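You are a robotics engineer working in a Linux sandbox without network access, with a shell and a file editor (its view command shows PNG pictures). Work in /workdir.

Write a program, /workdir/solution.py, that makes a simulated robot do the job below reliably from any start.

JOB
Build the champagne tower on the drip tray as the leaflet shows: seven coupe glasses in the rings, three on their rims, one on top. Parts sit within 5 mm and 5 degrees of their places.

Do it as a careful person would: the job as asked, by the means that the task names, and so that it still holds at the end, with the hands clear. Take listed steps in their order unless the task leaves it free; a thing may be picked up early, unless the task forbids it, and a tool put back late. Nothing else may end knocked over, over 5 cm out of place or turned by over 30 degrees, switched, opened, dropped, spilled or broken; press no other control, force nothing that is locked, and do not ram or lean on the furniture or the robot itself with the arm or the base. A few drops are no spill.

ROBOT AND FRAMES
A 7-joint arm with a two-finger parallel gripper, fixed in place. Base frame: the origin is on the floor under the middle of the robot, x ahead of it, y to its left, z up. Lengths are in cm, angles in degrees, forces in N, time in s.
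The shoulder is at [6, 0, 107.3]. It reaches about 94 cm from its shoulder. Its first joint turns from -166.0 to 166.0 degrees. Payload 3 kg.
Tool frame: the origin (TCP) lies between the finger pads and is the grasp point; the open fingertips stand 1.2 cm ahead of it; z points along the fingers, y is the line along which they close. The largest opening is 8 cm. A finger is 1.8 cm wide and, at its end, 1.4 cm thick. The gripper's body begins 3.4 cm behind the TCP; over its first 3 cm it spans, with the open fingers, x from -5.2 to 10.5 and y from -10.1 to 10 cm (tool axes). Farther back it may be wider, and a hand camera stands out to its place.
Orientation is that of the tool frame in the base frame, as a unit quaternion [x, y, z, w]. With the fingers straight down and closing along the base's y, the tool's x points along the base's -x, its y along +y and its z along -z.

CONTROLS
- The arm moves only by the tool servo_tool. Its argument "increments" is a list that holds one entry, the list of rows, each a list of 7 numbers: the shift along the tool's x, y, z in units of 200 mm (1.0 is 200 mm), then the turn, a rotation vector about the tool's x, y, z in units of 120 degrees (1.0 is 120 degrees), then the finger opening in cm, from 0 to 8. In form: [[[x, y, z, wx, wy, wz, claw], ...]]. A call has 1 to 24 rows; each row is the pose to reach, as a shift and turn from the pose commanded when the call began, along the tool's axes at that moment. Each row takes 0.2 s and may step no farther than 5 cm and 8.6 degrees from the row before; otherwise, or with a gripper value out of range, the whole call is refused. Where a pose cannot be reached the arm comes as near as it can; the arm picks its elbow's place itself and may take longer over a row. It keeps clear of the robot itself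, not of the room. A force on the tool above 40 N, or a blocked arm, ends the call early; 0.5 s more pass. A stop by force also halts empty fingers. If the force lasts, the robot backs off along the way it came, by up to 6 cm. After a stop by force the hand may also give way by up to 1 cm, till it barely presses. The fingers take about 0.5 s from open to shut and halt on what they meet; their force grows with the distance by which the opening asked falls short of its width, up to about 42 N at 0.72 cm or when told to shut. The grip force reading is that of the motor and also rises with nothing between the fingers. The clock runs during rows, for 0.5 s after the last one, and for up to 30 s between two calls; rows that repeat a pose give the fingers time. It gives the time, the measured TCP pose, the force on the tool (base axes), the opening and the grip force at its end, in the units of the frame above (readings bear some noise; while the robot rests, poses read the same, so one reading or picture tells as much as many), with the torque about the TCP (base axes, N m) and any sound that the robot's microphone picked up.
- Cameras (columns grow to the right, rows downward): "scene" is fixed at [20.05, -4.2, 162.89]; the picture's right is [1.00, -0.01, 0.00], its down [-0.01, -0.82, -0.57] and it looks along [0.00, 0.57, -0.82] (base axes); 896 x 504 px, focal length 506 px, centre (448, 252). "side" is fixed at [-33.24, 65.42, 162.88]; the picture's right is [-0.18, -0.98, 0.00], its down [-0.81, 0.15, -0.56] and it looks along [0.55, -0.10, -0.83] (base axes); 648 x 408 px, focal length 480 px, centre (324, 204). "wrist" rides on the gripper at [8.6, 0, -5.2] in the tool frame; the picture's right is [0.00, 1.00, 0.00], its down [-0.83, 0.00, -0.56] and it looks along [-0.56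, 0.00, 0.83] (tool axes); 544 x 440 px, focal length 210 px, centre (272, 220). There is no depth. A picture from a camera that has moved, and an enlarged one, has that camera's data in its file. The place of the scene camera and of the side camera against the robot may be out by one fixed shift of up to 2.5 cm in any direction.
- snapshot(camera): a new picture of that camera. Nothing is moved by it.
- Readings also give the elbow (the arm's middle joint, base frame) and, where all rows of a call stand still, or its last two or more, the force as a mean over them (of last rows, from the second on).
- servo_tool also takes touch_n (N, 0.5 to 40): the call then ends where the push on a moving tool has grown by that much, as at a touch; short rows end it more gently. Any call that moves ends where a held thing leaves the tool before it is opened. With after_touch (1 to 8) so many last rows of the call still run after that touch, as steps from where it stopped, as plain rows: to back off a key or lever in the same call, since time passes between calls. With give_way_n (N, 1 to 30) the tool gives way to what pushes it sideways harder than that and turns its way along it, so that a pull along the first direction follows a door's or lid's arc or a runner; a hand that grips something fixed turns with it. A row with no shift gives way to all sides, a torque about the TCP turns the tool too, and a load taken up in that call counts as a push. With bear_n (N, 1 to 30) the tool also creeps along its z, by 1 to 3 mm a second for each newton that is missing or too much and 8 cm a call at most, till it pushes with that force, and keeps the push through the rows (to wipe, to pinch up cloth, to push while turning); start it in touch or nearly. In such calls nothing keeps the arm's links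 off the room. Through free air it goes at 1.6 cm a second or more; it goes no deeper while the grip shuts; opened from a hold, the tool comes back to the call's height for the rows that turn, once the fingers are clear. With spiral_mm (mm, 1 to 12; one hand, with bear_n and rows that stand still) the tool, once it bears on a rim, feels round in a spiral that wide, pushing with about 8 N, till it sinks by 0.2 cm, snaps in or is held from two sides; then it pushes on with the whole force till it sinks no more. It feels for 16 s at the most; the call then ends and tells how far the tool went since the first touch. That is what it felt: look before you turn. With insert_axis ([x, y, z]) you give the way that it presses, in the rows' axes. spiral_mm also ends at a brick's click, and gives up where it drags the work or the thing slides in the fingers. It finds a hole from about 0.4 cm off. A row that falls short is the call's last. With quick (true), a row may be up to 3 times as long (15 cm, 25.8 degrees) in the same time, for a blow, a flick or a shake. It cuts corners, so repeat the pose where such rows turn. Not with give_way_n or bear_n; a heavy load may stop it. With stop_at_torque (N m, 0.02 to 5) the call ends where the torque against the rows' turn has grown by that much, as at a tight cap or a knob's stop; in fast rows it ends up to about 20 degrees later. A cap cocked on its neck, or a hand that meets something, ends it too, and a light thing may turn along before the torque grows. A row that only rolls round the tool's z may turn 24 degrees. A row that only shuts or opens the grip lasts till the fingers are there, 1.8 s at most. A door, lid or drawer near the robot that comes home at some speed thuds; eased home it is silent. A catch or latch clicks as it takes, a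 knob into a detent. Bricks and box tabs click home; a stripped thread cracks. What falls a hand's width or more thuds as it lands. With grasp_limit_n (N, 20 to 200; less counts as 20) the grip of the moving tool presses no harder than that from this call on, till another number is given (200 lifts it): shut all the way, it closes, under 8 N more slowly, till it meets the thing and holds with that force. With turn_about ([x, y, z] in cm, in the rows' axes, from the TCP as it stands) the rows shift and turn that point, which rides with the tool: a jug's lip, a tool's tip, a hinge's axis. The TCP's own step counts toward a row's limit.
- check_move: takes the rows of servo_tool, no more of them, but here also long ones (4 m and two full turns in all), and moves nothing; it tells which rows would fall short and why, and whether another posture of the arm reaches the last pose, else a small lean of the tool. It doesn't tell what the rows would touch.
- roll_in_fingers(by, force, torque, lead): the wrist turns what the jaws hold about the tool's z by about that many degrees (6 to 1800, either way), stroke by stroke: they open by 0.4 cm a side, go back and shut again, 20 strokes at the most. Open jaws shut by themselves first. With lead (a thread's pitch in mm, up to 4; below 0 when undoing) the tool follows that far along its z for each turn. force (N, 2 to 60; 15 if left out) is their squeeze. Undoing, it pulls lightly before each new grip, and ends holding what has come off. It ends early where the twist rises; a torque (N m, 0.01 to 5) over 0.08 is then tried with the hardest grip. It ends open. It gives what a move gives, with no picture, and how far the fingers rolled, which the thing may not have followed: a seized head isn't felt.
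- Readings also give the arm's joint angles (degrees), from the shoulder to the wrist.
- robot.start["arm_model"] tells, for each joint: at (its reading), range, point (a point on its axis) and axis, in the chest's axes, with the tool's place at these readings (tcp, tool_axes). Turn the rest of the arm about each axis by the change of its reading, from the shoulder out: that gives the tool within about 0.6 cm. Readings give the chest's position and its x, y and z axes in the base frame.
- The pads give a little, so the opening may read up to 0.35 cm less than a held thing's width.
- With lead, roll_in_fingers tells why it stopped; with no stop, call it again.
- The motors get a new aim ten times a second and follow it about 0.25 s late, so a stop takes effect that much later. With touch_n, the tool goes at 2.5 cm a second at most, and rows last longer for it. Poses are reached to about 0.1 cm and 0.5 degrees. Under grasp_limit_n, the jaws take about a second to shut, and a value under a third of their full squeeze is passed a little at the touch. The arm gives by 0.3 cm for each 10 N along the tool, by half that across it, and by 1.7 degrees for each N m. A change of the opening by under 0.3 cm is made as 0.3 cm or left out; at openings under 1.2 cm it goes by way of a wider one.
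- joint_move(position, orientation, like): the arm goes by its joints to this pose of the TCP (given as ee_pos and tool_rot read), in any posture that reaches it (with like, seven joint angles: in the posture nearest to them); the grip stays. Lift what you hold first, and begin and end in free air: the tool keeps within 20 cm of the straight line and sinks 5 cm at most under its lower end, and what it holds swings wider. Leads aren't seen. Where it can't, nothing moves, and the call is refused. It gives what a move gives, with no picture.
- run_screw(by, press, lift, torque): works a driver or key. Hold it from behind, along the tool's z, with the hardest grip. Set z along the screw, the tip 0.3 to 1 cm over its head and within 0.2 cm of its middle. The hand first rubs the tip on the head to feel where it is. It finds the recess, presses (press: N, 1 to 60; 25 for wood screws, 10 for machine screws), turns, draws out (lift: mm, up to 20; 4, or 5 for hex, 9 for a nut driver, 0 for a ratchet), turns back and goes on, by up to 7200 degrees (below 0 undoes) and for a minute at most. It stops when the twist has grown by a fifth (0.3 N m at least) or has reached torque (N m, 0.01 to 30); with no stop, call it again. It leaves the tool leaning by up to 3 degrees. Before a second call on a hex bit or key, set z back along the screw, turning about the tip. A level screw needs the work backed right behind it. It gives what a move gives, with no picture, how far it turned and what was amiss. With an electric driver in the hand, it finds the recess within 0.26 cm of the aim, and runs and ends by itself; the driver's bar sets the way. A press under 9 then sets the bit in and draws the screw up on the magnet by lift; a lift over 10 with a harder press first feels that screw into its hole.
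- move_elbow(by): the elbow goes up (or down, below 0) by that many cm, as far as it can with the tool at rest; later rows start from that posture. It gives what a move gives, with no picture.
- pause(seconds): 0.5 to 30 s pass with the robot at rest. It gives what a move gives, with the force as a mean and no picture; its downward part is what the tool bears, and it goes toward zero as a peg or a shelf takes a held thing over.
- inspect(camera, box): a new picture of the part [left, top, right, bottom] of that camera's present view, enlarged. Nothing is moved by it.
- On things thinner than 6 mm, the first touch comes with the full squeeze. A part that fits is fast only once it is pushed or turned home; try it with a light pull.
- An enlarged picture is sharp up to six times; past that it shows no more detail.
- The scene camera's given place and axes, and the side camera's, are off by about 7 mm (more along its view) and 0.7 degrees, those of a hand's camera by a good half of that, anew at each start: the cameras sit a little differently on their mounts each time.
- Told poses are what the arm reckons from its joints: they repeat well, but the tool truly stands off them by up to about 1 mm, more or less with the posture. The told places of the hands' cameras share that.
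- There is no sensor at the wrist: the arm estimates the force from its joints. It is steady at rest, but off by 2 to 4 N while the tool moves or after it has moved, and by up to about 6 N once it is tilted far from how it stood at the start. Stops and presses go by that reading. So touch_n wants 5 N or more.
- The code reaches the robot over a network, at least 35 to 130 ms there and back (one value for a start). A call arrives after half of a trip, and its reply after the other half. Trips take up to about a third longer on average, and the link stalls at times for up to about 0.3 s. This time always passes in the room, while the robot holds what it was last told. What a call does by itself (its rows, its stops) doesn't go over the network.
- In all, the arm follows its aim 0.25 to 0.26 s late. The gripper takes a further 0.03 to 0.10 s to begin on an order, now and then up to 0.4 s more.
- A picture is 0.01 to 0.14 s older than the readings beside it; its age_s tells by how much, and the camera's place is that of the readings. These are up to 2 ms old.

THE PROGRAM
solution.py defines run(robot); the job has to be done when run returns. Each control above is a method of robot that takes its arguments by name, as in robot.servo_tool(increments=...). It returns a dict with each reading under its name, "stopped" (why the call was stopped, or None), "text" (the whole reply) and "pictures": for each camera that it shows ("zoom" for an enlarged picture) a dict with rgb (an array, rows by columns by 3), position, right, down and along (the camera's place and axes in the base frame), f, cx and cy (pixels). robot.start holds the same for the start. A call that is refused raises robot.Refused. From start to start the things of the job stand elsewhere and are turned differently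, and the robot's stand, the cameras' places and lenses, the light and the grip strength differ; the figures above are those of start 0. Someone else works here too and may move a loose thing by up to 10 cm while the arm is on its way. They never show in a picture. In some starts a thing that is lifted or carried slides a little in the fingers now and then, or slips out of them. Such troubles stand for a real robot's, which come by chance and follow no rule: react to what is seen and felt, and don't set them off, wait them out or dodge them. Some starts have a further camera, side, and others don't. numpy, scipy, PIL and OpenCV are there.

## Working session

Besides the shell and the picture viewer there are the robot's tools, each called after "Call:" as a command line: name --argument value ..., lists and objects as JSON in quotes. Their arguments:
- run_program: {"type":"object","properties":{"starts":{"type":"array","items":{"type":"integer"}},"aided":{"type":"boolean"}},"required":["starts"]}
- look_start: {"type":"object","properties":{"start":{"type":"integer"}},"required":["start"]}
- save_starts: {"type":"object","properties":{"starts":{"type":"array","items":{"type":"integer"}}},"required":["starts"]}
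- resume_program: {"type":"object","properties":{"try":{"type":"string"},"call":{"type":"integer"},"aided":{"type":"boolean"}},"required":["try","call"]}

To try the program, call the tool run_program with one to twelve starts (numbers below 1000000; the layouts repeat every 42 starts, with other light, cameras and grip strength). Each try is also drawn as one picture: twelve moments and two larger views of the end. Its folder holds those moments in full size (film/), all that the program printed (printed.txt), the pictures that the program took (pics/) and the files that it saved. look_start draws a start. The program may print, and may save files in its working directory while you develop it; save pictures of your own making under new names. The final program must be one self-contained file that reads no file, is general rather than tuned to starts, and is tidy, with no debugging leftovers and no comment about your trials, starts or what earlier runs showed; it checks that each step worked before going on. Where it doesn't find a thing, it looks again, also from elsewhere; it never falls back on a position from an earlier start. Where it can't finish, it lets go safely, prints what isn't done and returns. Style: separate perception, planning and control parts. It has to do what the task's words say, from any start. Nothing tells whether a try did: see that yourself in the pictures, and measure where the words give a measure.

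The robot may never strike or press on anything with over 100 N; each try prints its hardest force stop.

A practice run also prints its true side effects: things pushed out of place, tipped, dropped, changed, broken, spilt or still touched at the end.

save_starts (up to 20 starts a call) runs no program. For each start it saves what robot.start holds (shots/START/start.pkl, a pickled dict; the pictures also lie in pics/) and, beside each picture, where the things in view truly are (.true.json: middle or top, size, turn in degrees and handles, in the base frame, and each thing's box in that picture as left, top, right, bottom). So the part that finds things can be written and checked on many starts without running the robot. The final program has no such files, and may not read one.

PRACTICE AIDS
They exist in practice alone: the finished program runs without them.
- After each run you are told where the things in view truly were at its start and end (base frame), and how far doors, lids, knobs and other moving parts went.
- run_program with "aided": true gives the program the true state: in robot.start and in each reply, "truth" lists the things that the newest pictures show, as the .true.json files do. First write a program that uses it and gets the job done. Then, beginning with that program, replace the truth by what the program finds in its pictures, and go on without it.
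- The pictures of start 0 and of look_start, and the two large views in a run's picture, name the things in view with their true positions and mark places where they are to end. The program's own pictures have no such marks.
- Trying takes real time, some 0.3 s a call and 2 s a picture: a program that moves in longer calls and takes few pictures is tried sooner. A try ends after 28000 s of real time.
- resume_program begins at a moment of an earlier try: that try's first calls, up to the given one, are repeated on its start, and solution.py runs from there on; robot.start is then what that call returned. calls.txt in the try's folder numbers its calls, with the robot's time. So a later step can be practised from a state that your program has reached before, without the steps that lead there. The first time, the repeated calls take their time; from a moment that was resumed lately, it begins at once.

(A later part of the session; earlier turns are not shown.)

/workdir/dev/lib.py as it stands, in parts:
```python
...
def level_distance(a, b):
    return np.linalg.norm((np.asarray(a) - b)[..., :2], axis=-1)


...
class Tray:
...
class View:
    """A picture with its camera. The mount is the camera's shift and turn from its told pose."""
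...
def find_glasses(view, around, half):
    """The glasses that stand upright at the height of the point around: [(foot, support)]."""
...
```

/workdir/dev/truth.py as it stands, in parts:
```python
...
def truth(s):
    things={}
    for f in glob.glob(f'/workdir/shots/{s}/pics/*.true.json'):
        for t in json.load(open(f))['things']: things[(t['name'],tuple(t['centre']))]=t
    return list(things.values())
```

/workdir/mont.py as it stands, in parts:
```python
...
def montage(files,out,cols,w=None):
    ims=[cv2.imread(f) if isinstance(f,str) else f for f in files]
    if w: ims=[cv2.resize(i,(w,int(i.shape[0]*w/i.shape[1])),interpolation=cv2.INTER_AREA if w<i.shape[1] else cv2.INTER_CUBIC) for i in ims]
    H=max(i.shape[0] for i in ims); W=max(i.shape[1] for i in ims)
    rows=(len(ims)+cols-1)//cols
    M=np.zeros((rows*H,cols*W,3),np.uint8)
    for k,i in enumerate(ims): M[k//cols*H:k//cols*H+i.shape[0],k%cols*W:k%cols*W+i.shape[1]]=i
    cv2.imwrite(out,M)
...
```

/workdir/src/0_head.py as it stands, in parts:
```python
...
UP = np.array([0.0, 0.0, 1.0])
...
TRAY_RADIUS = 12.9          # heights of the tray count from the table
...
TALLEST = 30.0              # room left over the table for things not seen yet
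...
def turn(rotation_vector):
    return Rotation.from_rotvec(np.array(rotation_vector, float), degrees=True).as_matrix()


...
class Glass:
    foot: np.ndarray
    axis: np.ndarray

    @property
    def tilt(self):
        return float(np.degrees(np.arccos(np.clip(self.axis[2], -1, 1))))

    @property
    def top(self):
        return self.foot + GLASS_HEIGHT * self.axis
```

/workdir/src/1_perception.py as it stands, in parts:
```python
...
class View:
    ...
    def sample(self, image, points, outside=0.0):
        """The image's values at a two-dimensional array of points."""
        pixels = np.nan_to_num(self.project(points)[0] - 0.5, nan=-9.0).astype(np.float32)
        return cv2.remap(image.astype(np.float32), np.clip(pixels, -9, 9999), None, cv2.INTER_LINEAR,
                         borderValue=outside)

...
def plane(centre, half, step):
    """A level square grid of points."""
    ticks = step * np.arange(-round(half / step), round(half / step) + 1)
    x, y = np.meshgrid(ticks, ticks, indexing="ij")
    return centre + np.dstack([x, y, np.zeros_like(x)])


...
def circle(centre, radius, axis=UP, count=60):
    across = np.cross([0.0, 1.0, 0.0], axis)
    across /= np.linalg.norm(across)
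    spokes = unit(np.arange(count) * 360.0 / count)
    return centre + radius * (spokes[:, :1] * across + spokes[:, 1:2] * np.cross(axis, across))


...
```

Call:
run_program --starts '[3,7,15,27]' --aided true

```text
start 3: the program ran to its end; ended at 47 s after 41 calls; force stops 0; side effects: none; picture: runs/008_start3/film.png
truly, at the start (base frame, cm): drip tray middle [47.5, 11.5, 74.9], turned -90.0 degrees; coupe glass middle [46.9, 31.9, 78.4], turned -90.0 degrees; coupe glass middle [47.9, -7.4, 78.4], turned -81.0 degrees; coupe glass middle [28.1, 36.3, 78.4], turned -172.0 degrees; coupe glass middle [35.9, -10.2, 78.4], turned -120.0 degrees; coupe glass middle [58.0, 31.3, 78.4], turned -133.0 degrees; coupe glass middle [67.2, -18.8, 78.4], turned -164.0 degrees; coupe glass middle [37.4, 39.1, 78.4], turned -90.0 degrees; coupe glass middle [35.2, -22.8, 78.4], turned -136.0 degrees; coupe glass middle [63.5, 44.4, 78.4], turned -132.0 degrees; coupe glass middle [54.2, -17.4, 78.4], turned -113.0 degrees; coupe glass middle [26.5, 5.7, 78.4], turned 155.0 degrees; tower leaflet middle [74.9, 11.5, 87.3], turned -90.0 degrees; truffle pack middle [43.0, 48.0, 74.9], turned -4.0 degrees; round balloon middle [45.0, -25.8, 85.2], turned -88.0 degrees
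truly, at the end (base frame, cm): drip tray middle [47.5, 11.5, 74.9], turned -90.0 degrees; coupe glass middle [46.9, 31.9, 78.4], turned -90.0 degrees; coupe glass middle [47.9, -7.4, 78.4], turned -81.0 degrees; coupe glass middle [28.1, 36.3, 78.4], turned -172.0 degrees; coupe glass middle [35.9, -10.2, 78.4], turned -120.0 degrees; coupe glass middle [58.0, 31.3, 78.4], turned -133.0 degrees; coupe glass middle [67.2, -18.8, 78.4], turned -164.0 degrees; coupe glass middle [37.4, 39.1, 78.4], turned -90.0 degrees; coupe glass middle [35.2, -22.8, 78.4], turned -136.0 degrees; coupe glass middle [63.5, 44.4, 78.4], turned -132.0 degrees; coupe glass middle [54.2, -17.4, 78.4], turned -113.0 degrees; coupe glass middle [26.5, 5.7, 78.4], turned 155.0 degrees; star balloon middle [57.2, -32.0, 88.6], turned -95.0 degrees; round balloon middle [45.0, -25.8, 85.2], turned -88.0 degrees; tower leaflet middle [74.9, 11.5, 87.3], turned -90.0 degrees; heart balloon middle [35.0, -36.4, 84.5], turned -102.0 degrees
truly, parts that move: pink favor box inner wall turns from 90 (shut) to 0 (open) degrees: -0 at the start, -0 to -0 on the way, -0 at the end; pink favor box wall top turns from 90 (shut) to 0 (open) degrees: -0 at the start, -0 to -0 on the way, -0 at the end
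[44.  9. 76.] Tray(centre=array([47.40070197, 11.49439537, 73.84524835]), yaw=np.float64(30.109214034399816))
Tray(centre=array([47.49004926, 11.45802992, 74.03159977]), yaw=np.float64(30.029761550925866)) [-0.1552486  -0.05395625 -0.13904185 -0.26910882  0.09545727  0.12184341] [np.float64(1.0), np.float64(1.0), np.float64(1.0), np.float64(0.8857142857142857), np.float64(1.0), np.float64(1.0)]
0 12 55.04312532134879 every row is in reach
[33.1, -36.7, -16.3, 149.8, -23.1, 35.6, -158.0]
27 14 63.11036480980842 every row is in reach
[53.3, -20.3, -11.8, 137.8, -13.5, 31.0, -165.1]
30 -6 47.66752703437794 every row is in reach
[44.9, 11.4, 11.3, 88.4, -3.0, 95.3, -3.2]
24 -24 30.63724240209284 every row is in reach
[51.4, -20.3, 13.9, 124.1, 2.7, 90.4, -8.5]
0 -24 19.04312532134879 every row is in reach
[27.6, -26.5, -9.6, 129.7, -4.5, 91.5, -0.3]
-24 -24 30.63724240209284 every row is in reach
[3.5, -23.9, -33.0, 123.5, -11.2, 92.2, 6.6]
-30 -6 47.66752703437794 every row is in reach
[6.3, 13.4, -33.8, 88.2, 5.1, 95.7, -9.4]
-27 14 63.1103648098084 would fall short: row 1 (row 1: joint 7 at its end (1 is at the shoulder); short by 1.2 cm and 15.0 degrees; another posture of the arm reaches the last pose)
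[28.2, -24.3, -35.6, 136.5, -31.0, 34.7, -152.7]

start 7: the program ran to its end; ended at 49 s after 42 calls; force stops 0; side effects: none; picture: runs/008_start7/film.png
truly, at the start (base frame, cm): drip tray middle [32.5, 55.9, 74.9], turned -45.0 degrees; coupe glass middle [13.6, 68.7, 78.4], turned 135.0 degrees; coupe glass middle [17.4, 43.8, 78.4], turned 142.0 degrees; coupe glass middle [5.1, 56.4, 78.4], turned 78.0 degrees; coupe glass middle [36.5, 36.1, 78.4], turned -45.0 degrees; coupe glass middle [23.4, 76.6, 78.4], turned -55.0 degrees; coupe glass middle [46.5, 41.6, 78.4], turned -82.0 degrees; coupe glass middle [-5.0, 69.8, 78.4], turned 37.0 degrees; coupe glass middle [46.4, 24.5, 78.4], turned 45.0 degrees; coupe glass middle [16.4, 84.2, 78.4], turned 55.0 degrees; coupe glass middle [59.0, 38.0, 78.4], turned 123.0 degrees; coupe glass middle [24.6, 37.9, 78.4], turned -47.0 degrees
truly, at the end (base frame, cm): drip tray middle [32.5, 55.9, 74.9], turned -45.0 degrees; coupe glass middle [13.6, 68.7, 78.4], turned 135.0 degrees; coupe glass middle [17.4, 43.8, 78.4], turned 142.0 degrees; coupe glass middle [5.1, 56.4, 78.4], turned 78.0 degrees; coupe glass middle [36.5, 36.1, 78.4], turned -45.0 degrees; coupe glass middle [23.4, 76.6, 78.4], turned -55.0 degrees; coupe glass middle [46.5, 41.6, 78.4], turned -82.0 degrees; coupe glass middle [-5.0, 69.8, 78.4], turned 37.0 degrees; coupe glass middle [46.4, 24.5, 78.4], turned 45.0 degrees; coupe glass middle [16.4, 84.2, 78.4], turned 55.0 degrees; coupe glass middle [59.0, 38.0, 78.4], turned 123.0 degrees; coupe glass middle [24.6, 37.9, 78.4], turned -47.0 degrees; star balloon middle [70.2, 32.0, 88.6], turned -50.0 degrees; round balloon middle [57.2, 27.7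, 85.2], turned -43.0 degrees; tower leaflet middle [52.0, 75.5, 87.3], turned -44.0 degrees; heart balloon middle [57.6, 13.2, 84.5], turned -57.0 degrees
[31.5 54.  73. ] Tray(centre=array([32.87136525, 56.60228833, 74.02333938]), yaw=np.float64(15.047839311987673))
Tray(centre=array([32.57446888, 55.85888984, 74.08200076]), yaw=np.float64(14.884004720917641)) [ 0.03904962 -0.16761586 -0.41308879  0.63210952 -0.16750689  0.09310233] [np.float64(1.0), np.float64(1.0), np.float64(1.0), np.float64(0.888095238095238), np.float64(1.0), np.float64(0.9952380952380953)]
0 12 73.8580469359633 every row is in reach
[-26.5, 16.4, 95.8, 116.6, -33.2, 36.4, -152.5]
27 14 80.51983162512707 every row is in reach
[21.4, 24.8, 72.0, 102.4, -41.2, 42.3, -149.9]
30 -6 63.40442734936008 every row is in reach
[-26.7, 34.3, 126.2, 134.1, -49.8, 43.3, -140.6]
24 -24 44.82445446188499 every row is in reach
[-35.6, -8.5, 129.4, 95.9, 4.4, 93.4, -9.0]
0 -24 37.8580469359633 every row is in reach
[-49.9, 14.4, 121.1, 110.7, -11.4, 92.0, 5.2]
-24 -24 44.824454461884976 every row is in reach
[-81.0, -17.7, 104.1, 95.5, 13.3, 94.8, -16.2]
-30 -6 63.40442734936007 every row is in reach
[-69.3, 47.4, 119.1, 132.2, -64.7, 55.3, -132.4]
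-27 14 80.51983162512705 every row is in reach
[-22.9, 39.9, 85.6, 100.7, -60.6, 52.5, -140.9]

start 15: the program ran to its end; ended at 47 s after 42 calls; force stops 0; side effects: none; picture: runs/008_start15/film.png
truly, at the start (base frame, cm): drip tray middle [57.5, 21.5, 74.9], turned -90.0 degrees; coupe glass middle [53.9, 47.7, 78.4], turned -114.0 degrees; coupe glass middle [57.0, -3.8, 78.4], turned -107.0 degrees; coupe glass middle [38.3, 31.9, 78.4], turned 156.0 degrees; coupe glass middle [46.0, 3.3, 78.4], turned -86.0 degrees; coupe glass middle [68.2, 41.0, 78.4], turned -78.0 degrees; coupe glass middle [66.8, 3.7, 78.4], turned -92.0 degrees; coupe glass middle [42.5, 46.3, 78.4], turned 180.0 degrees; coupe glass middle [45.9, -7.1, 78.4], turned -29.0 degrees; coupe glass middle [72.4, 58.6, 78.4], turned -179.0 degrees; coupe glass middle [74.9, -10.1, 78.4], turned -174.0 degrees; coupe glass middle [37.3, 21.0, 78.4], turned 72.0 degrees; round balloon middle [55.0, -15.9, 85.2], turned -88.0 degrees; heart balloon middle [45.0, -26.4, 84.5], turned -102.0 degrees; star balloon middle [67.2, -22.0, 88.6], turned -95.0 degrees; tower leaflet middle [84.5, 20.2, 87.3], turned -89.0 degrees
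truly, at the end (base frame, cm): drip tray middle [57.5, 21.5, 74.9], turned -90.0 degrees; coupe glass middle [53.9, 47.7, 78.4], turned -114.0 degrees; coupe glass middle [57.0, -3.8, 78.4], turned -107.0 degrees; coupe glass middle [38.3, 31.9, 78.4], turned 156.0 degrees; coupe glass middle [46.0, 3.3, 78.4], turned -86.0 degrees; coupe glass middle [68.2, 41.0, 78.4], turned -78.0 degrees; coupe glass middle [66.8, 3.7, 78.4], turned -92.0 degrees; coupe glass middle [42.5, 46.3, 78.4], turned 180.0 degrees; coupe glass middle [45.9, -7.1, 78.4], turned -29.0 degrees; coupe glass middle [72.4, 58.6, 78.4], turned -179.0 degrees; coupe glass middle [74.9, -10.1, 78.4], turned -174.0 degrees; coupe glass middle [37.3, 21.0, 78.4], turned 72.0 degrees; star balloon middle [67.2, -22.0, 88.6], turned -95.0 degrees; round balloon middle [55.0, -15.9, 85.2], turned -88.0 degrees; tower leaflet middle [84.5, 20.2, 87.3], turned -89.0 degrees
[57.   22.52 76.  ] Tray(centre=array([57.3490919 , 21.7261896 , 73.81441626]), yaw=np.float64(30.273400406151136))
Tray(centre=array([57.52952599, 21.54740552, 74.04016027]), yaw=np.float64(30.273320374406016)) [-0.1155574   0.27691825 -0.16760247  0.08868917 -0.13177729 -0.06504288] [np.float64(0.9952380952380953), np.float64(1.0), np.float64(1.0), np.float64(0.8785714285714286), np.float64(1.0), np.float64(0.9952380952380953)]
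0 12 67.84551224334702 every row is in reach
[0.5, -12.5, 21.9, 129.7, 3.0, 30.2, -176.6]
27 14 74.8825452327546 every row is in reach
[11.5, 0.5, 32.8, 116.1, -6.3, 31.8, -170.0]
30 -6 58.17710108626638 every row is in reach
[26.7, -32.5, 26.4, 145.5, 21.0, 33.2, -189.9]
24 -24 39.87651752649879 every row is in reach
[-33.9, -34.2, 75.9, 105.5, 26.1, 98.0, -29.1]
0 -24 31.845512243347013 every row is in reach
[-46.1, -35.6, 55.0, 120.7, 21.5, 95.8, -28.4]
-24 -24 39.87651752649879 every row is in reach
[-74.8, -6.4, 58.3, 106.8, 3.2, 91.4, -8.6]
-30 -6 58.1771010862664 every row is in reach
[-20.1, -29.8, 11.8, 145.9, 6.3, 31.6, -179.1]
-27 14 74.88254523275458 every row is in reach
[-19.5, 0.5, 21.5, 116.2, -6.1, 31.6, -170.2]

start 27: the program ran to its end; ended at 49 s after 42 calls; force stops 0; side effects: none; picture: runs/008_start27/film.png
truly, at the start (base frame, cm): drip tray middle [52.3, -29.0, 74.9], turned -135.0 degrees; coupe glass middle [64.2, -14.5, 78.4], turned -137.0 degrees; coupe glass middle [36.7, -42.7, 78.4], turned -126.0 degrees; coupe glass middle [53.5, -2.3, 78.4], turned -140.0 degrees; coupe glass middle [29.7, -25.6, 78.4], turned -143.0 degrees; coupe glass middle [73.3, -22.2, 78.4], turned -152.0 degrees; coupe glass middle [46.7, -49.1, 78.4], turned -132.0 degrees; coupe glass middle [69.2, -6.9, 78.4], turned -137.0 degrees; coupe glass middle [25.8, -37.8, 78.4], turned -126.0 degrees; coupe glass middle [93.0, -19.3, 78.4], turned 28.0 degrees; coupe glass middle [47.8, -65.6, 78.4], turned -90.0 degrees; coupe glass middle [38.7, -15.4, 78.4], turned -1.0 degrees; truffle pack middle [75.0, 0.0, 74.9], turned -49.0 degrees
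truly, at the end (base frame, cm): drip tray middle [52.3, -29.0, 74.9], turned -135.0 degrees; coupe glass middle [64.2, -14.5, 78.4], turned -137.0 degrees; coupe glass middle [36.7, -42.7, 78.4], turned -126.0 degrees; coupe glass middle [53.5, -2.3, 78.4], turned -140.0 degrees; coupe glass middle [29.7, -25.6, 78.4], turned -143.0 degrees; coupe glass middle [73.3, -22.2, 78.4], turned -152.0 degrees; coupe glass middle [46.7, -49.1, 78.4], turned -132.0 degrees; coupe glass middle [69.2, -6.9, 78.4], turned -137.0 degrees; coupe glass middle [25.8, -37.8, 78.4], turned -126.0 degrees; coupe glass middle [93.0, -19.3, 78.4], turned 28.0 degrees; coupe glass middle [47.8, -65.6, 78.4], turned -90.0 degrees; coupe glass middle [38.7, -15.4, 78.4], turned -1.0 degrees; star balloon middle [28.4, -66.6, 88.6], turned -140.0 degrees; round balloon middle [24.1, -53.6, 85.2], turned -133.0 degrees; heart balloon middle [9.6, -54.0, 84.5], turned -147.0 degrees; tower leaflet middle [73.1, -46.0, 87.3], turned -138.0 degrees
[ 51.5  -28.01  73.  ] Tray(centre=array([ 52.02170661, -28.90591891,  74.11426114]), yaw=np.float64(44.79676831874454))
Tray(centre=array([ 52.35166274, -28.93981287,  74.0008387 ]), yaw=np.float64(44.78898603350655)) [ 0.4765608  -0.0983016   0.19957879 -0.40657155 -0.4386515  -0.2251016 ] [np.float64(0.9952380952380953), np.float64(0.9904761904761905), np.float64(1.0), np.float64(0.8809523809523809), np.float64(1.0), np.float64(0.9976190476190476)]
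0 12 66.63891206339625 every row is in reach
[-26.4, -13.7, -5.1, 131.9, -7.6, 30.2, -169.5]
27 14 73.75839104296298 every row is in reach
[-13.9, -1.6, 3.7, 118.6, -5.1, 31.2, -171.1]
30 -6 57.146686401844796 every row is in reach
[-7.7, -31.4, 7.5, 147.5, 2.5, 32.0, -176.6]
24 -24 38.919698514101164 every row is in reach
[-56.0, -10.0, 58.4, 108.8, 5.7, 91.3, -10.9]
0 -24 30.638912063396248 every row is in reach
[-72.0, -24.2, 34.2, 123.6, 9.6, 91.7, -15.8]
-24 -24 38.91969851410117 every row is in reach
[-86.6, -5.1, 16.3, 109.0, 0.1, 91.1, -5.6]
-30 -6 57.146686401844796 every row is in reach
[-56.2, -31.4, -6.9, 147.6, -12.2, 32.0, -166.1]
-27 14 73.758391042963 every row is in reach
[-46.0, -1.5, -7.2, 118.6, -5.6, 31.0, -170.7]
```

```bash
cd /workdir; cat > dev/t_carve.py <<'E'
import sys,pickle,time,glob; sys.path.insert(0,'dev'); sys.path.insert(0,'.')
from lib import *; from truth import truth; from mont import montage
np.set_printoptions(precision=2,suppress=True,linewidth=200)
def bare(view,tray):
    rgb=cv2.GaussianBlur(view.rgb,(0,0),1.0)+8
    teal=np.log((rgb[...,1]+rgb[...,2])/(2*rgb[...,0]))
    return teal
ims=[]
for d in sorted(glob.glob('runs/008_*')):
    s=int(d.split('start')[1]); L=pickle.load(open(d+'/log.pkl','rb')); tray=Tray(*L['tray'])
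    G=np.array([t['centre'][:2]+[74] for t in truth(s) if t['name']=='coupe glass'])
    V=[View(p,L['mount']) for tag,p in L['log'] if tag in('pan','grid')]
    seen=np.zeros(11,int); t=time.time(); err=[]
    for v in V:
        for f,sup in find_glasses(v,tray.centre,55):
            k=level_distance(G,f).argmin(); e=level_distance(G[k],f)
            if e<2: seen[k]+=1; err.append(e)
            else: print('false',f,sup)
    print(s,seen,np.percentile(err,[50,90,100]),time.time()-t)
    for k in (0,7,12):
        v=V[k]; ims.append(v.rgb[...,::-1].astype(np.uint8))
    tl=bare(v,tray); ims.append(cv2.applyColorMap(np.clip((tl+.1)*400,0,255).astype(np.uint8),cv2.COLORMAP_JET))
montage(ims,'v/m2.png',4,480)
E
python3 dev/t_carve.py
```

```text
15 [ 9  8  8  8 11  9 10  5  4  5  8] [0.13 0.24 0.36] 0.8906290531158447
27 [11 11  7  9 11 10 11  7  3  4  9] [0.14 0.35 0.65] 0.874215841293335
3 [9 8 6 6 9 5 9 4 4 6 8] [0.09 0.15 0.22] 0.8283708095550537
7 [11  9  7  9 12  9  7  5  6  8 10] [0.09 0.16 0.21] 0.9674818515777588
```

View /workdir/v/m2.png

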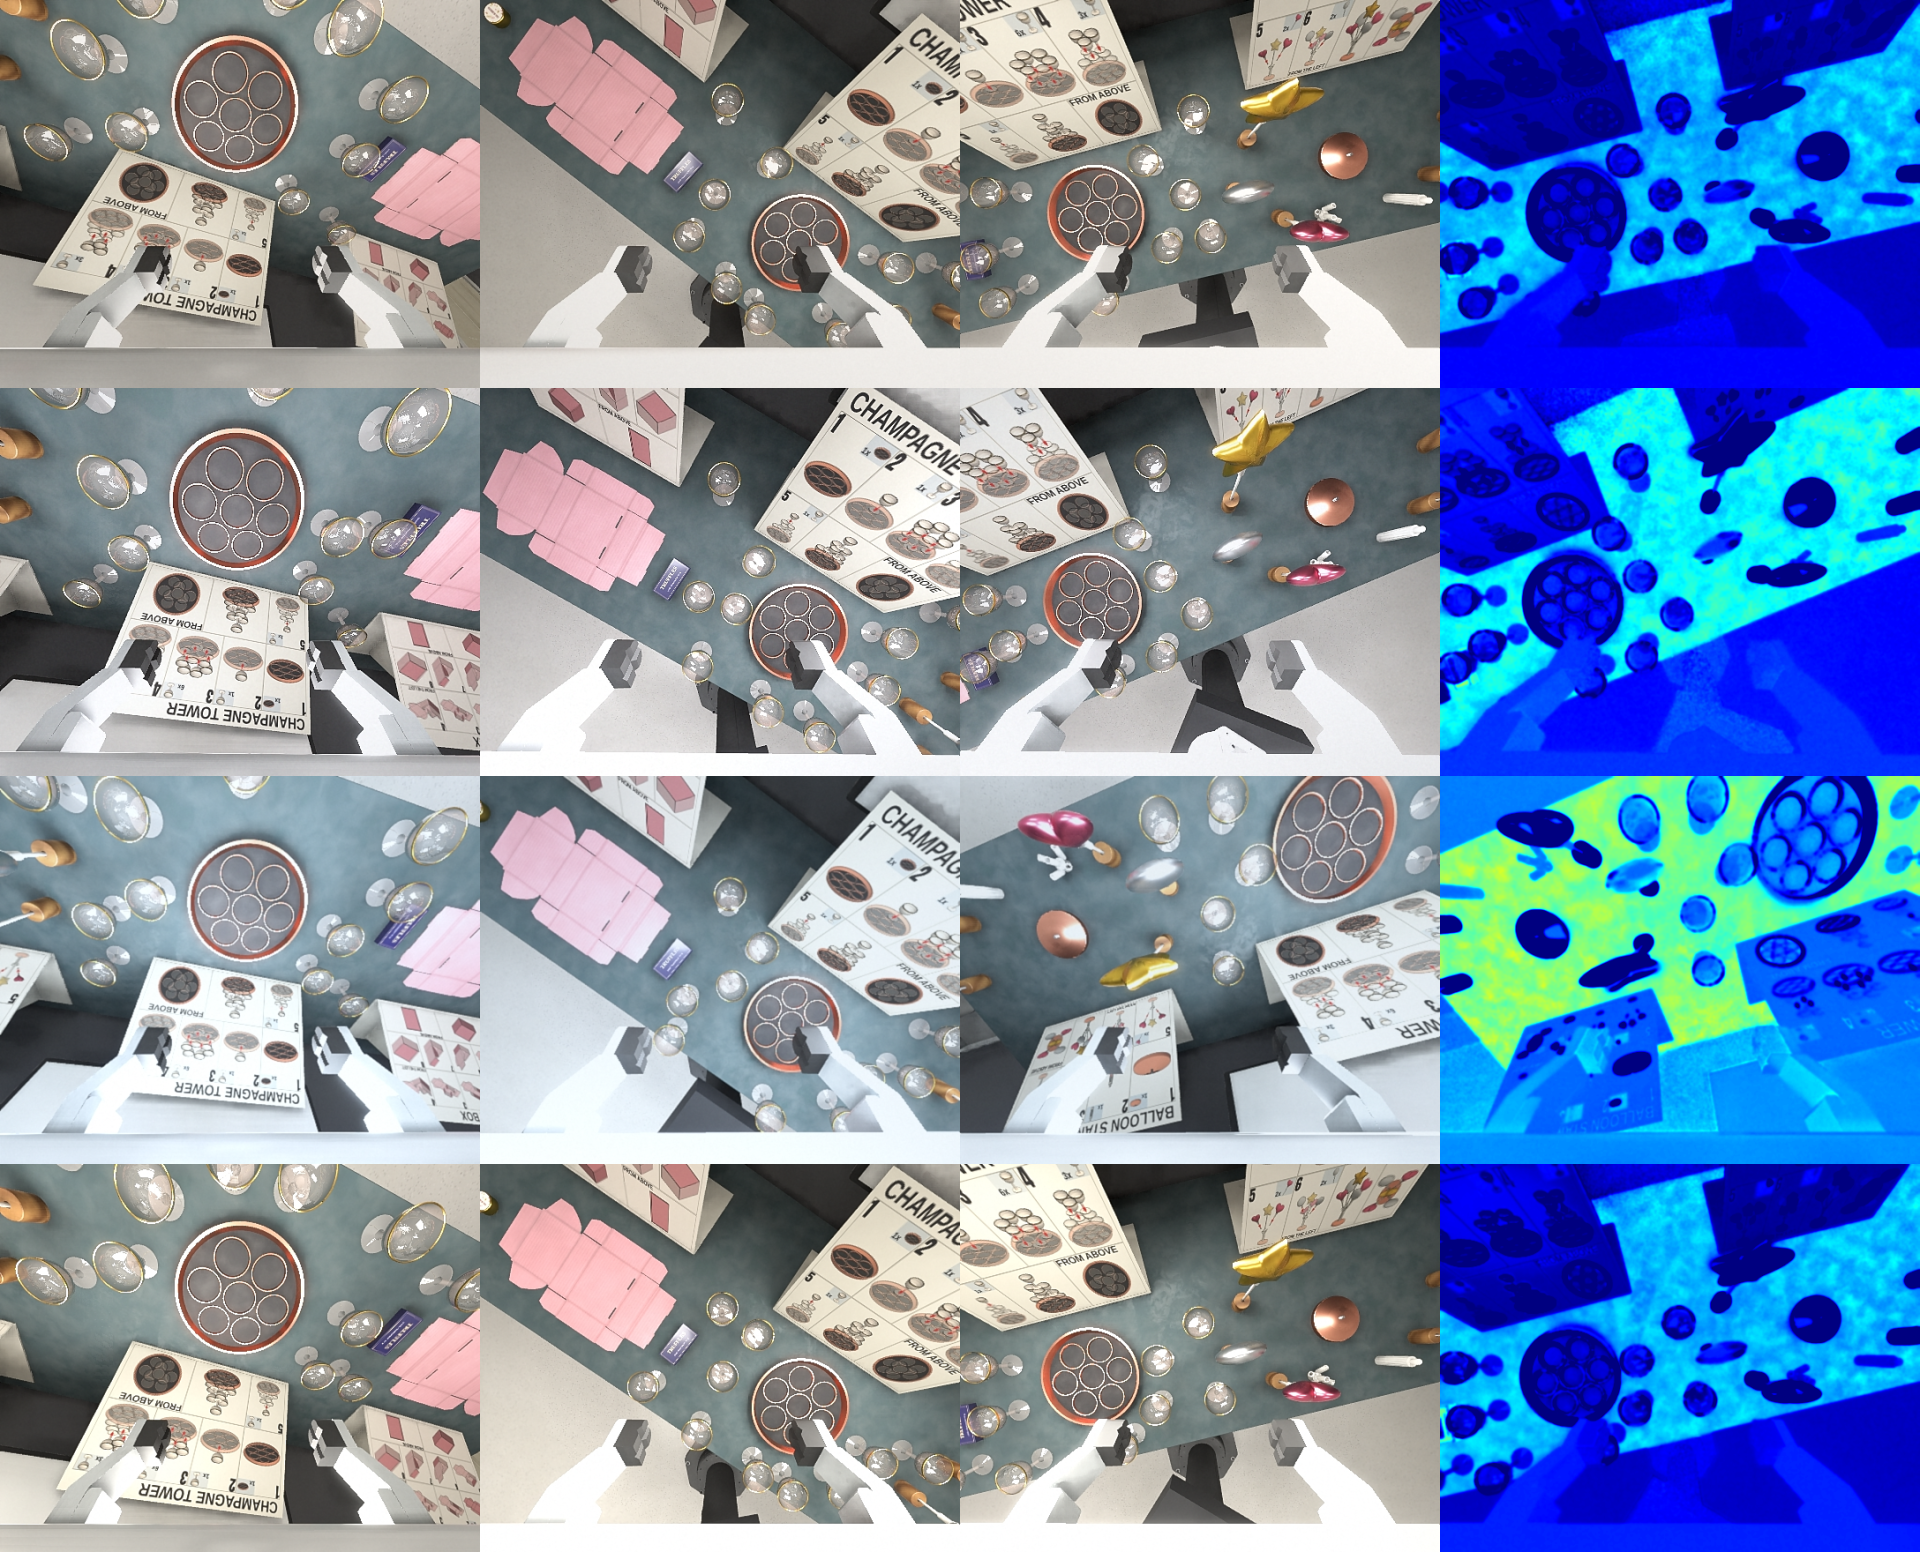

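```bash
cd /workdir; cat >> src/1_perception.py <<'E'

def table_colour(views, tray):
    """The bluish green of the table top beside the tray."""
    around = np.array([circle(tray.centre, TRAY_RADIUS + gap) for gap in (2.0, 3.0, 4.0)])
    return float(np.nanpercentile([view.sample(view.teal, around, np.nan) for view in views], 60))


class Room:
    """What stands on the table. A cell is free once a picture shows the bare table behind it."""

    HALF, LOW = 65, 5

    def __init__(self, tray, colour):
        self.colour = colour
        self.grid = plane(tray.centre, self.HALF, 1.0)
        self.levels = np.arange(self.LOW, TALLEST + 0.5)
        self.free = np.zeros((*self.grid.shape[:2], len(self.levels)), bool)
        self.table = np.zeros(self.grid.shape[:2], bool)

    def carve(self, view):
        bare = cv2.erode((np.abs(view.teal - self.colour - 0.03) < 0.11).astype(np.uint8), np.ones((3, 3)))
        self.table |= view.sample(bare, self.grid) > 0.9
        for index, level in enumerate(self.levels):
            self.free[..., index] |= view.sample(bare, self.grid + level * UP) > 0.9

    def heights(self):
        return np.where(self.free, 0.0, self.levels + 0.5).max(2)

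E
python3 - <<'E'
p='/workdir/src/1_perception.py'; s=open(p).read()
s=s.replace('''    @property
    def copper(self):''','''    @cached_property
    def teal(self):
        red, green, blue = np.moveaxis(cv2.GaussianBlur(self.rgb, (0, 0), 1.0) + 8, 2, 0)
        return np.log((green + blue) / (2 * red))

    @property
    def copper(self):''')
open(p,'w').write(s)
p='/workdir/src/0_head.py'; s=open(p).read()
s=s.replace("replace\n","replace\nfrom functools import cached_property\n",1); open(p,'w').write(s)
E
cat src/0_head.py src/1_perception.py > dev/lib.py; cat > dev/t_carve.py <<'E'
import sys,pickle,time,glob; sys.path.insert(0,'dev'); sys.path.insert(0,'.')
from lib import *; from truth import truth; from mont import montage
np.set_printoptions(precision=2,suppress=True,linewidth=200)
ims=[]
for d in sorted(glob.glob('runs/008_*')):
    s=int(d.split('start')[1]); L=pickle.load(open(d+'/log.pkl','rb')); tray=Tray(*L['tray'])
    V=[View(p,L['mount']) for tag,p in L['log'] if tag in('pan','grid')]
    t=time.time(); room=Room(tray,table_colour(V,tray))
    for v in V: room.carve(v)
    H=room.heights(); print(time.time()-t,room.colour)
    S=6; im=cv2.resize(cv2.applyColorMap((H*8).astype(np.uint8),cv2.COLORMAP_JET),None,fx=S,fy=S,interpolation=cv2.INTER_NEAREST)
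    px=lambda p:(int((p[1]-tray.centre[1]+65.5)*S),int((p[0]-tray.centre[0]+65.5)*S))
    T={(t['name'],tuple(t['centre'])):t for t in truth(s)+L['truth']}
    for t in T.values():
        if 'yaw' not in t: continue
        if t['name'] in('coupe glass','drip tray'): cv2.circle(im,px(t['centre']),int(t['size'][0]/2*S),(255,255,255),1); continue
        Q=turn([0,0,t['yaw']])[:2,:2]
        cv2.polylines(im,[np.array([px(t['centre'][:2]+Q@np.array([i*t['size'][0],j*t['size'][1]])/2) for i,j in((1,1),(1,-1),(-1,-1),(-1,1))])],True,(255,255,255),1)
    for v in V: cv2.circle(im,px(v.place),3,(255,0,255),-1)
    cv2.circle(im,px([6,0]),8,(255,255,255),-1)
    ims.append(im)
montage(ims,'v/m2.png',2)
E
python3 dev/t_carve.py
```

```text
0.23179149627685547 0.08817945420742035
0.22749900817871094 0.12603873014450073
0.21603775024414062 0.19822435081005096
0.22283697128295898 0.08866560459136963
```

View /workdir/v/m2.png

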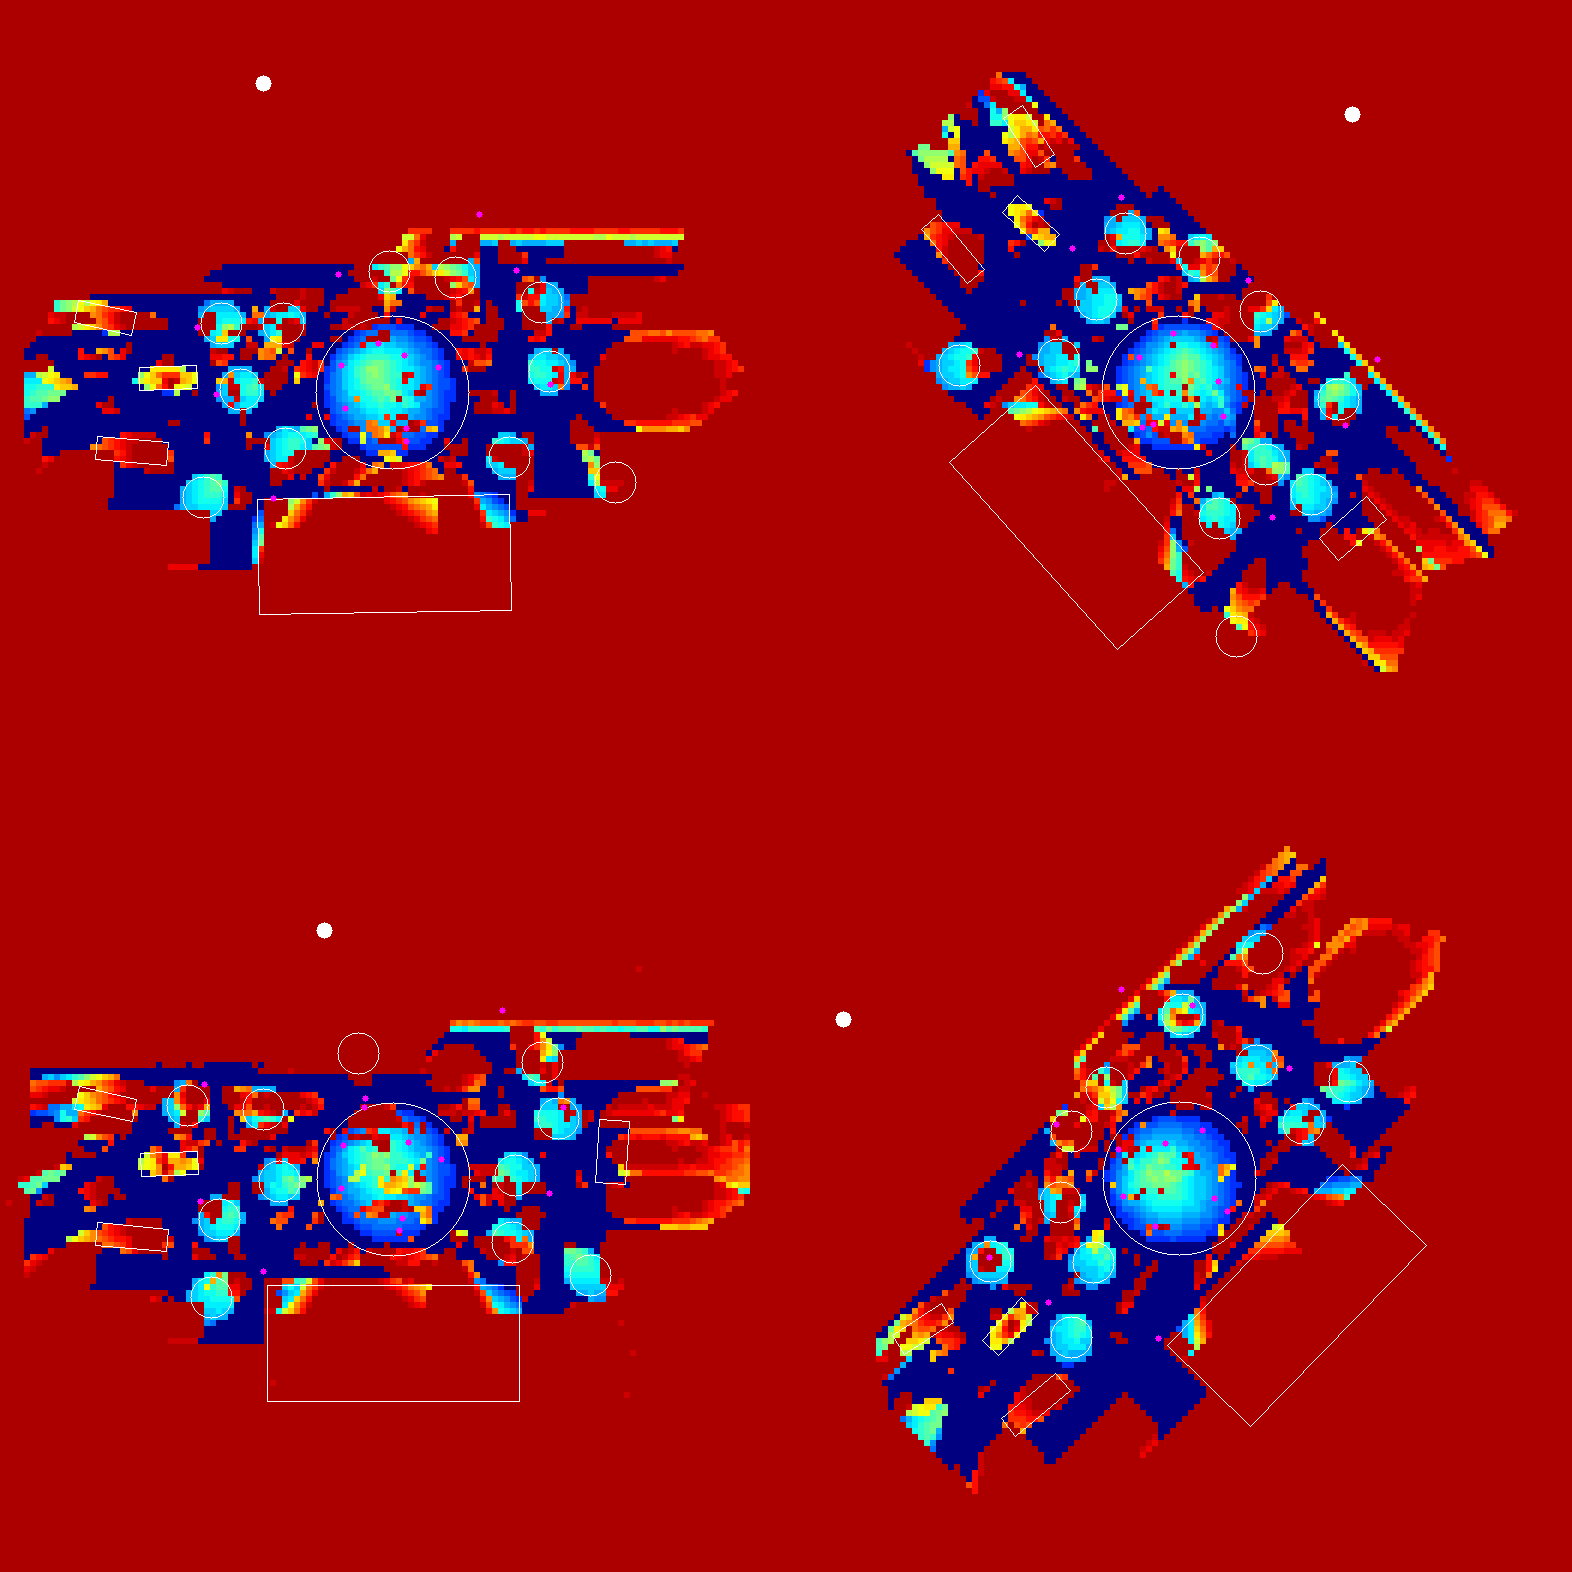

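```bash
cd /workdir && ls -la . src dev runs && cat src/0_head.py
```

```text
.:
total 68
drwxr-xr-x  9 agent agent  4096 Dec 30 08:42 .
drwxr-xr-x 22 root  root   4096 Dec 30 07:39 ..
drwxr-xr-x  2 agent agent  4096 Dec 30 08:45 dev
-rw-r--r--  1 agent agent   641 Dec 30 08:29 mont.py
drwxr-xr-x  2 agent agent  4096 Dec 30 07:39 pics
drwxr-xr-x 11 agent agent  4096 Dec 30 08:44 runs
drwxr-xr-x 42 agent agent  4096 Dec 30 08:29 shots
-rw-r--r--  1 agent agent 22176 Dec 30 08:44 solution.py
drwxr-xr-x  2 agent agent  4096 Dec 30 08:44 src
drwxr-xr-x  3 agent agent  4096 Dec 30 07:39 start0
-rw-r--r--  1 agent agent   975 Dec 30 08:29 survey.py
drwxr-xr-x  2 agent agent  4096 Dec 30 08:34 v

dev:
total 52
drwxr-xr-x 2 agent agent  4096 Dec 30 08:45 .
drwxr-xr-x 9 agent agent  4096 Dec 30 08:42 ..
-rw-r--r-- 1 agent agent  2307 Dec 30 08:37 base.py
-rw-r--r-- 1 agent agent  3685 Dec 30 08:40 geom.py
-rw-r--r-- 1 agent agent 15951 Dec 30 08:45 lib.py
-rw-r--r-- 1 agent agent   463 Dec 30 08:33 rect.py
-rw-r--r-- 1 agent agent  1724 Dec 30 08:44 survey_main.py
-rw-r--r-- 1 agent agent  1401 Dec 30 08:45 t_carve.py
-rw-r--r-- 1 agent agent   559 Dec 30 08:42 t_tray.py
-rw-r--r-- 1 agent agent   242 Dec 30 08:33 truth.py

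runs:
total 44
drwxr-xr-x 11 agent agent 4096 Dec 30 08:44 .
drwxr-xr-x  9 agent agent 4096 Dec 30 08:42 ..
drwxr-xr-x  3 agent agent 4096 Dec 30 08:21 002_start1
drwxr-xr-x  4 agent agent 4096 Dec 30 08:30 004_start4
drwxr-xr-x  4 agent agent 4096 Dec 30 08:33 005_start4
drwxr-xr-x  4 agent agent 4096 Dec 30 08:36 006_start4
drwxr-xr-x  4 agent agent 4096 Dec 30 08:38 007_start4
drwxr-xr-x  4 agent agent 4096 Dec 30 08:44 008_start15
drwxr-xr-x  4 agent agent 4096 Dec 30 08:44 008_start27
drwxr-xr-x  4 agent agent 4096 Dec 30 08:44 008_start3
drwxr-xr-x  4 agent agent 4096 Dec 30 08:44 008_start7

src:
total 36
drwxr-xr-x 2 agent agent  4096 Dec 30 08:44 .
drwxr-xr-x 9 agent agent  4096 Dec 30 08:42 ..
-rw-r--r-- 1 agent agent  2417 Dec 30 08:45 0_head.py
-rw-r--r-- 1 agent agent 13534 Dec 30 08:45 1_perception.py
-rw-r--r-- 1 agent agent  2544 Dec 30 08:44 2_poses.py
-rw-r--r-- 1 agent agent  3330 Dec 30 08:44 4_control.py
"""Build a champagne tower of eleven coupes (7 + 3 + 1) on the drip tray.

Perception fits the tray's rings and the glasses' gold rims in the pictures and carves out the
free room; planning picks slots, grips and ways; control moves the arm and checks every step.
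Lengths are in cm and angles in degrees. A glass's place is the middle of its foot's underside.
"""
from dataclasses import dataclass, replace
from functools import cached_property

import cv2
import numpy as np
from scipy import ndimage
from scipy.optimize import least_squares
from scipy.spatial.transform import Rotation

UP = np.array([0.0, 0.0, 1.0])

GLASS_HEIGHT = 8.8
GLASS_RADIUS = 3.65
GOLD_HEIGHT = 8.72          # middle line of the gold band
GOLD_RADIUS = 3.53
FOOT_RADIUS = 2.92
FOOT_EDGE = 0.1             # height of the foot's outline
WALL_FLARE = 7.0            # slope of the bowl's wall at the rim
WALL_RADIUS = 3.45

TRAY_RADIUS = 12.9          # heights of the tray count from the table
TRAY_HEIGHT = 1.9
TRAY_FLOOR = 0.5
RING_TOP = 0.93
RING_RADIUS = 3.37
RING_PITCH = 7.6

TALLEST = 30.0              # room left over the table for things not seen yet


class Trouble(Exception):
    """A step did not work as planned."""


def unit(angle):
    """Level unit vectors with the given headings."""
    a = np.radians(angle)
    return np.stack([np.cos(a), np.sin(a), np.zeros_like(a)], -1)


def heading(vector):
    return np.degrees(np.arctan2(vector[..., 1], vector[..., 0]))


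def level_distance(a, b):
    return np.linalg.norm((np.asarray(a) - b)[..., :2], axis=-1)


def wrap(angle, period=360.0):
    return (angle + period / 2) % period - period / 2


def turn(rotation_vector):
    return Rotation.from_rotvec(np.array(rotation_vector, float), degrees=True).as_matrix()


def turn_vector(matrix):
    return Rotation.from_matrix(matrix).as_rotvec(degrees=True)


@dataclass(frozen=True, eq=False)
class Tray:
    centre: np.ndarray      # on the table
    yaw: float              # heading of one outer ring

    def rings(self):
        return self.centre + np.vstack([np.zeros(3), RING_PITCH * unit(self.yaw + 60.0 * np.arange(6))])


@dataclass(frozen=True, eq=False)
class Glass:
    foot: np.ndarray
    axis: np.ndarray

    @property
    def tilt(self):
        return float(np.degrees(np.arccos(np.clip(self.axis[2], -1, 1))))

    @property
    def top(self):
        return self.foot + GLASS_HEIGHT * self.axis
```

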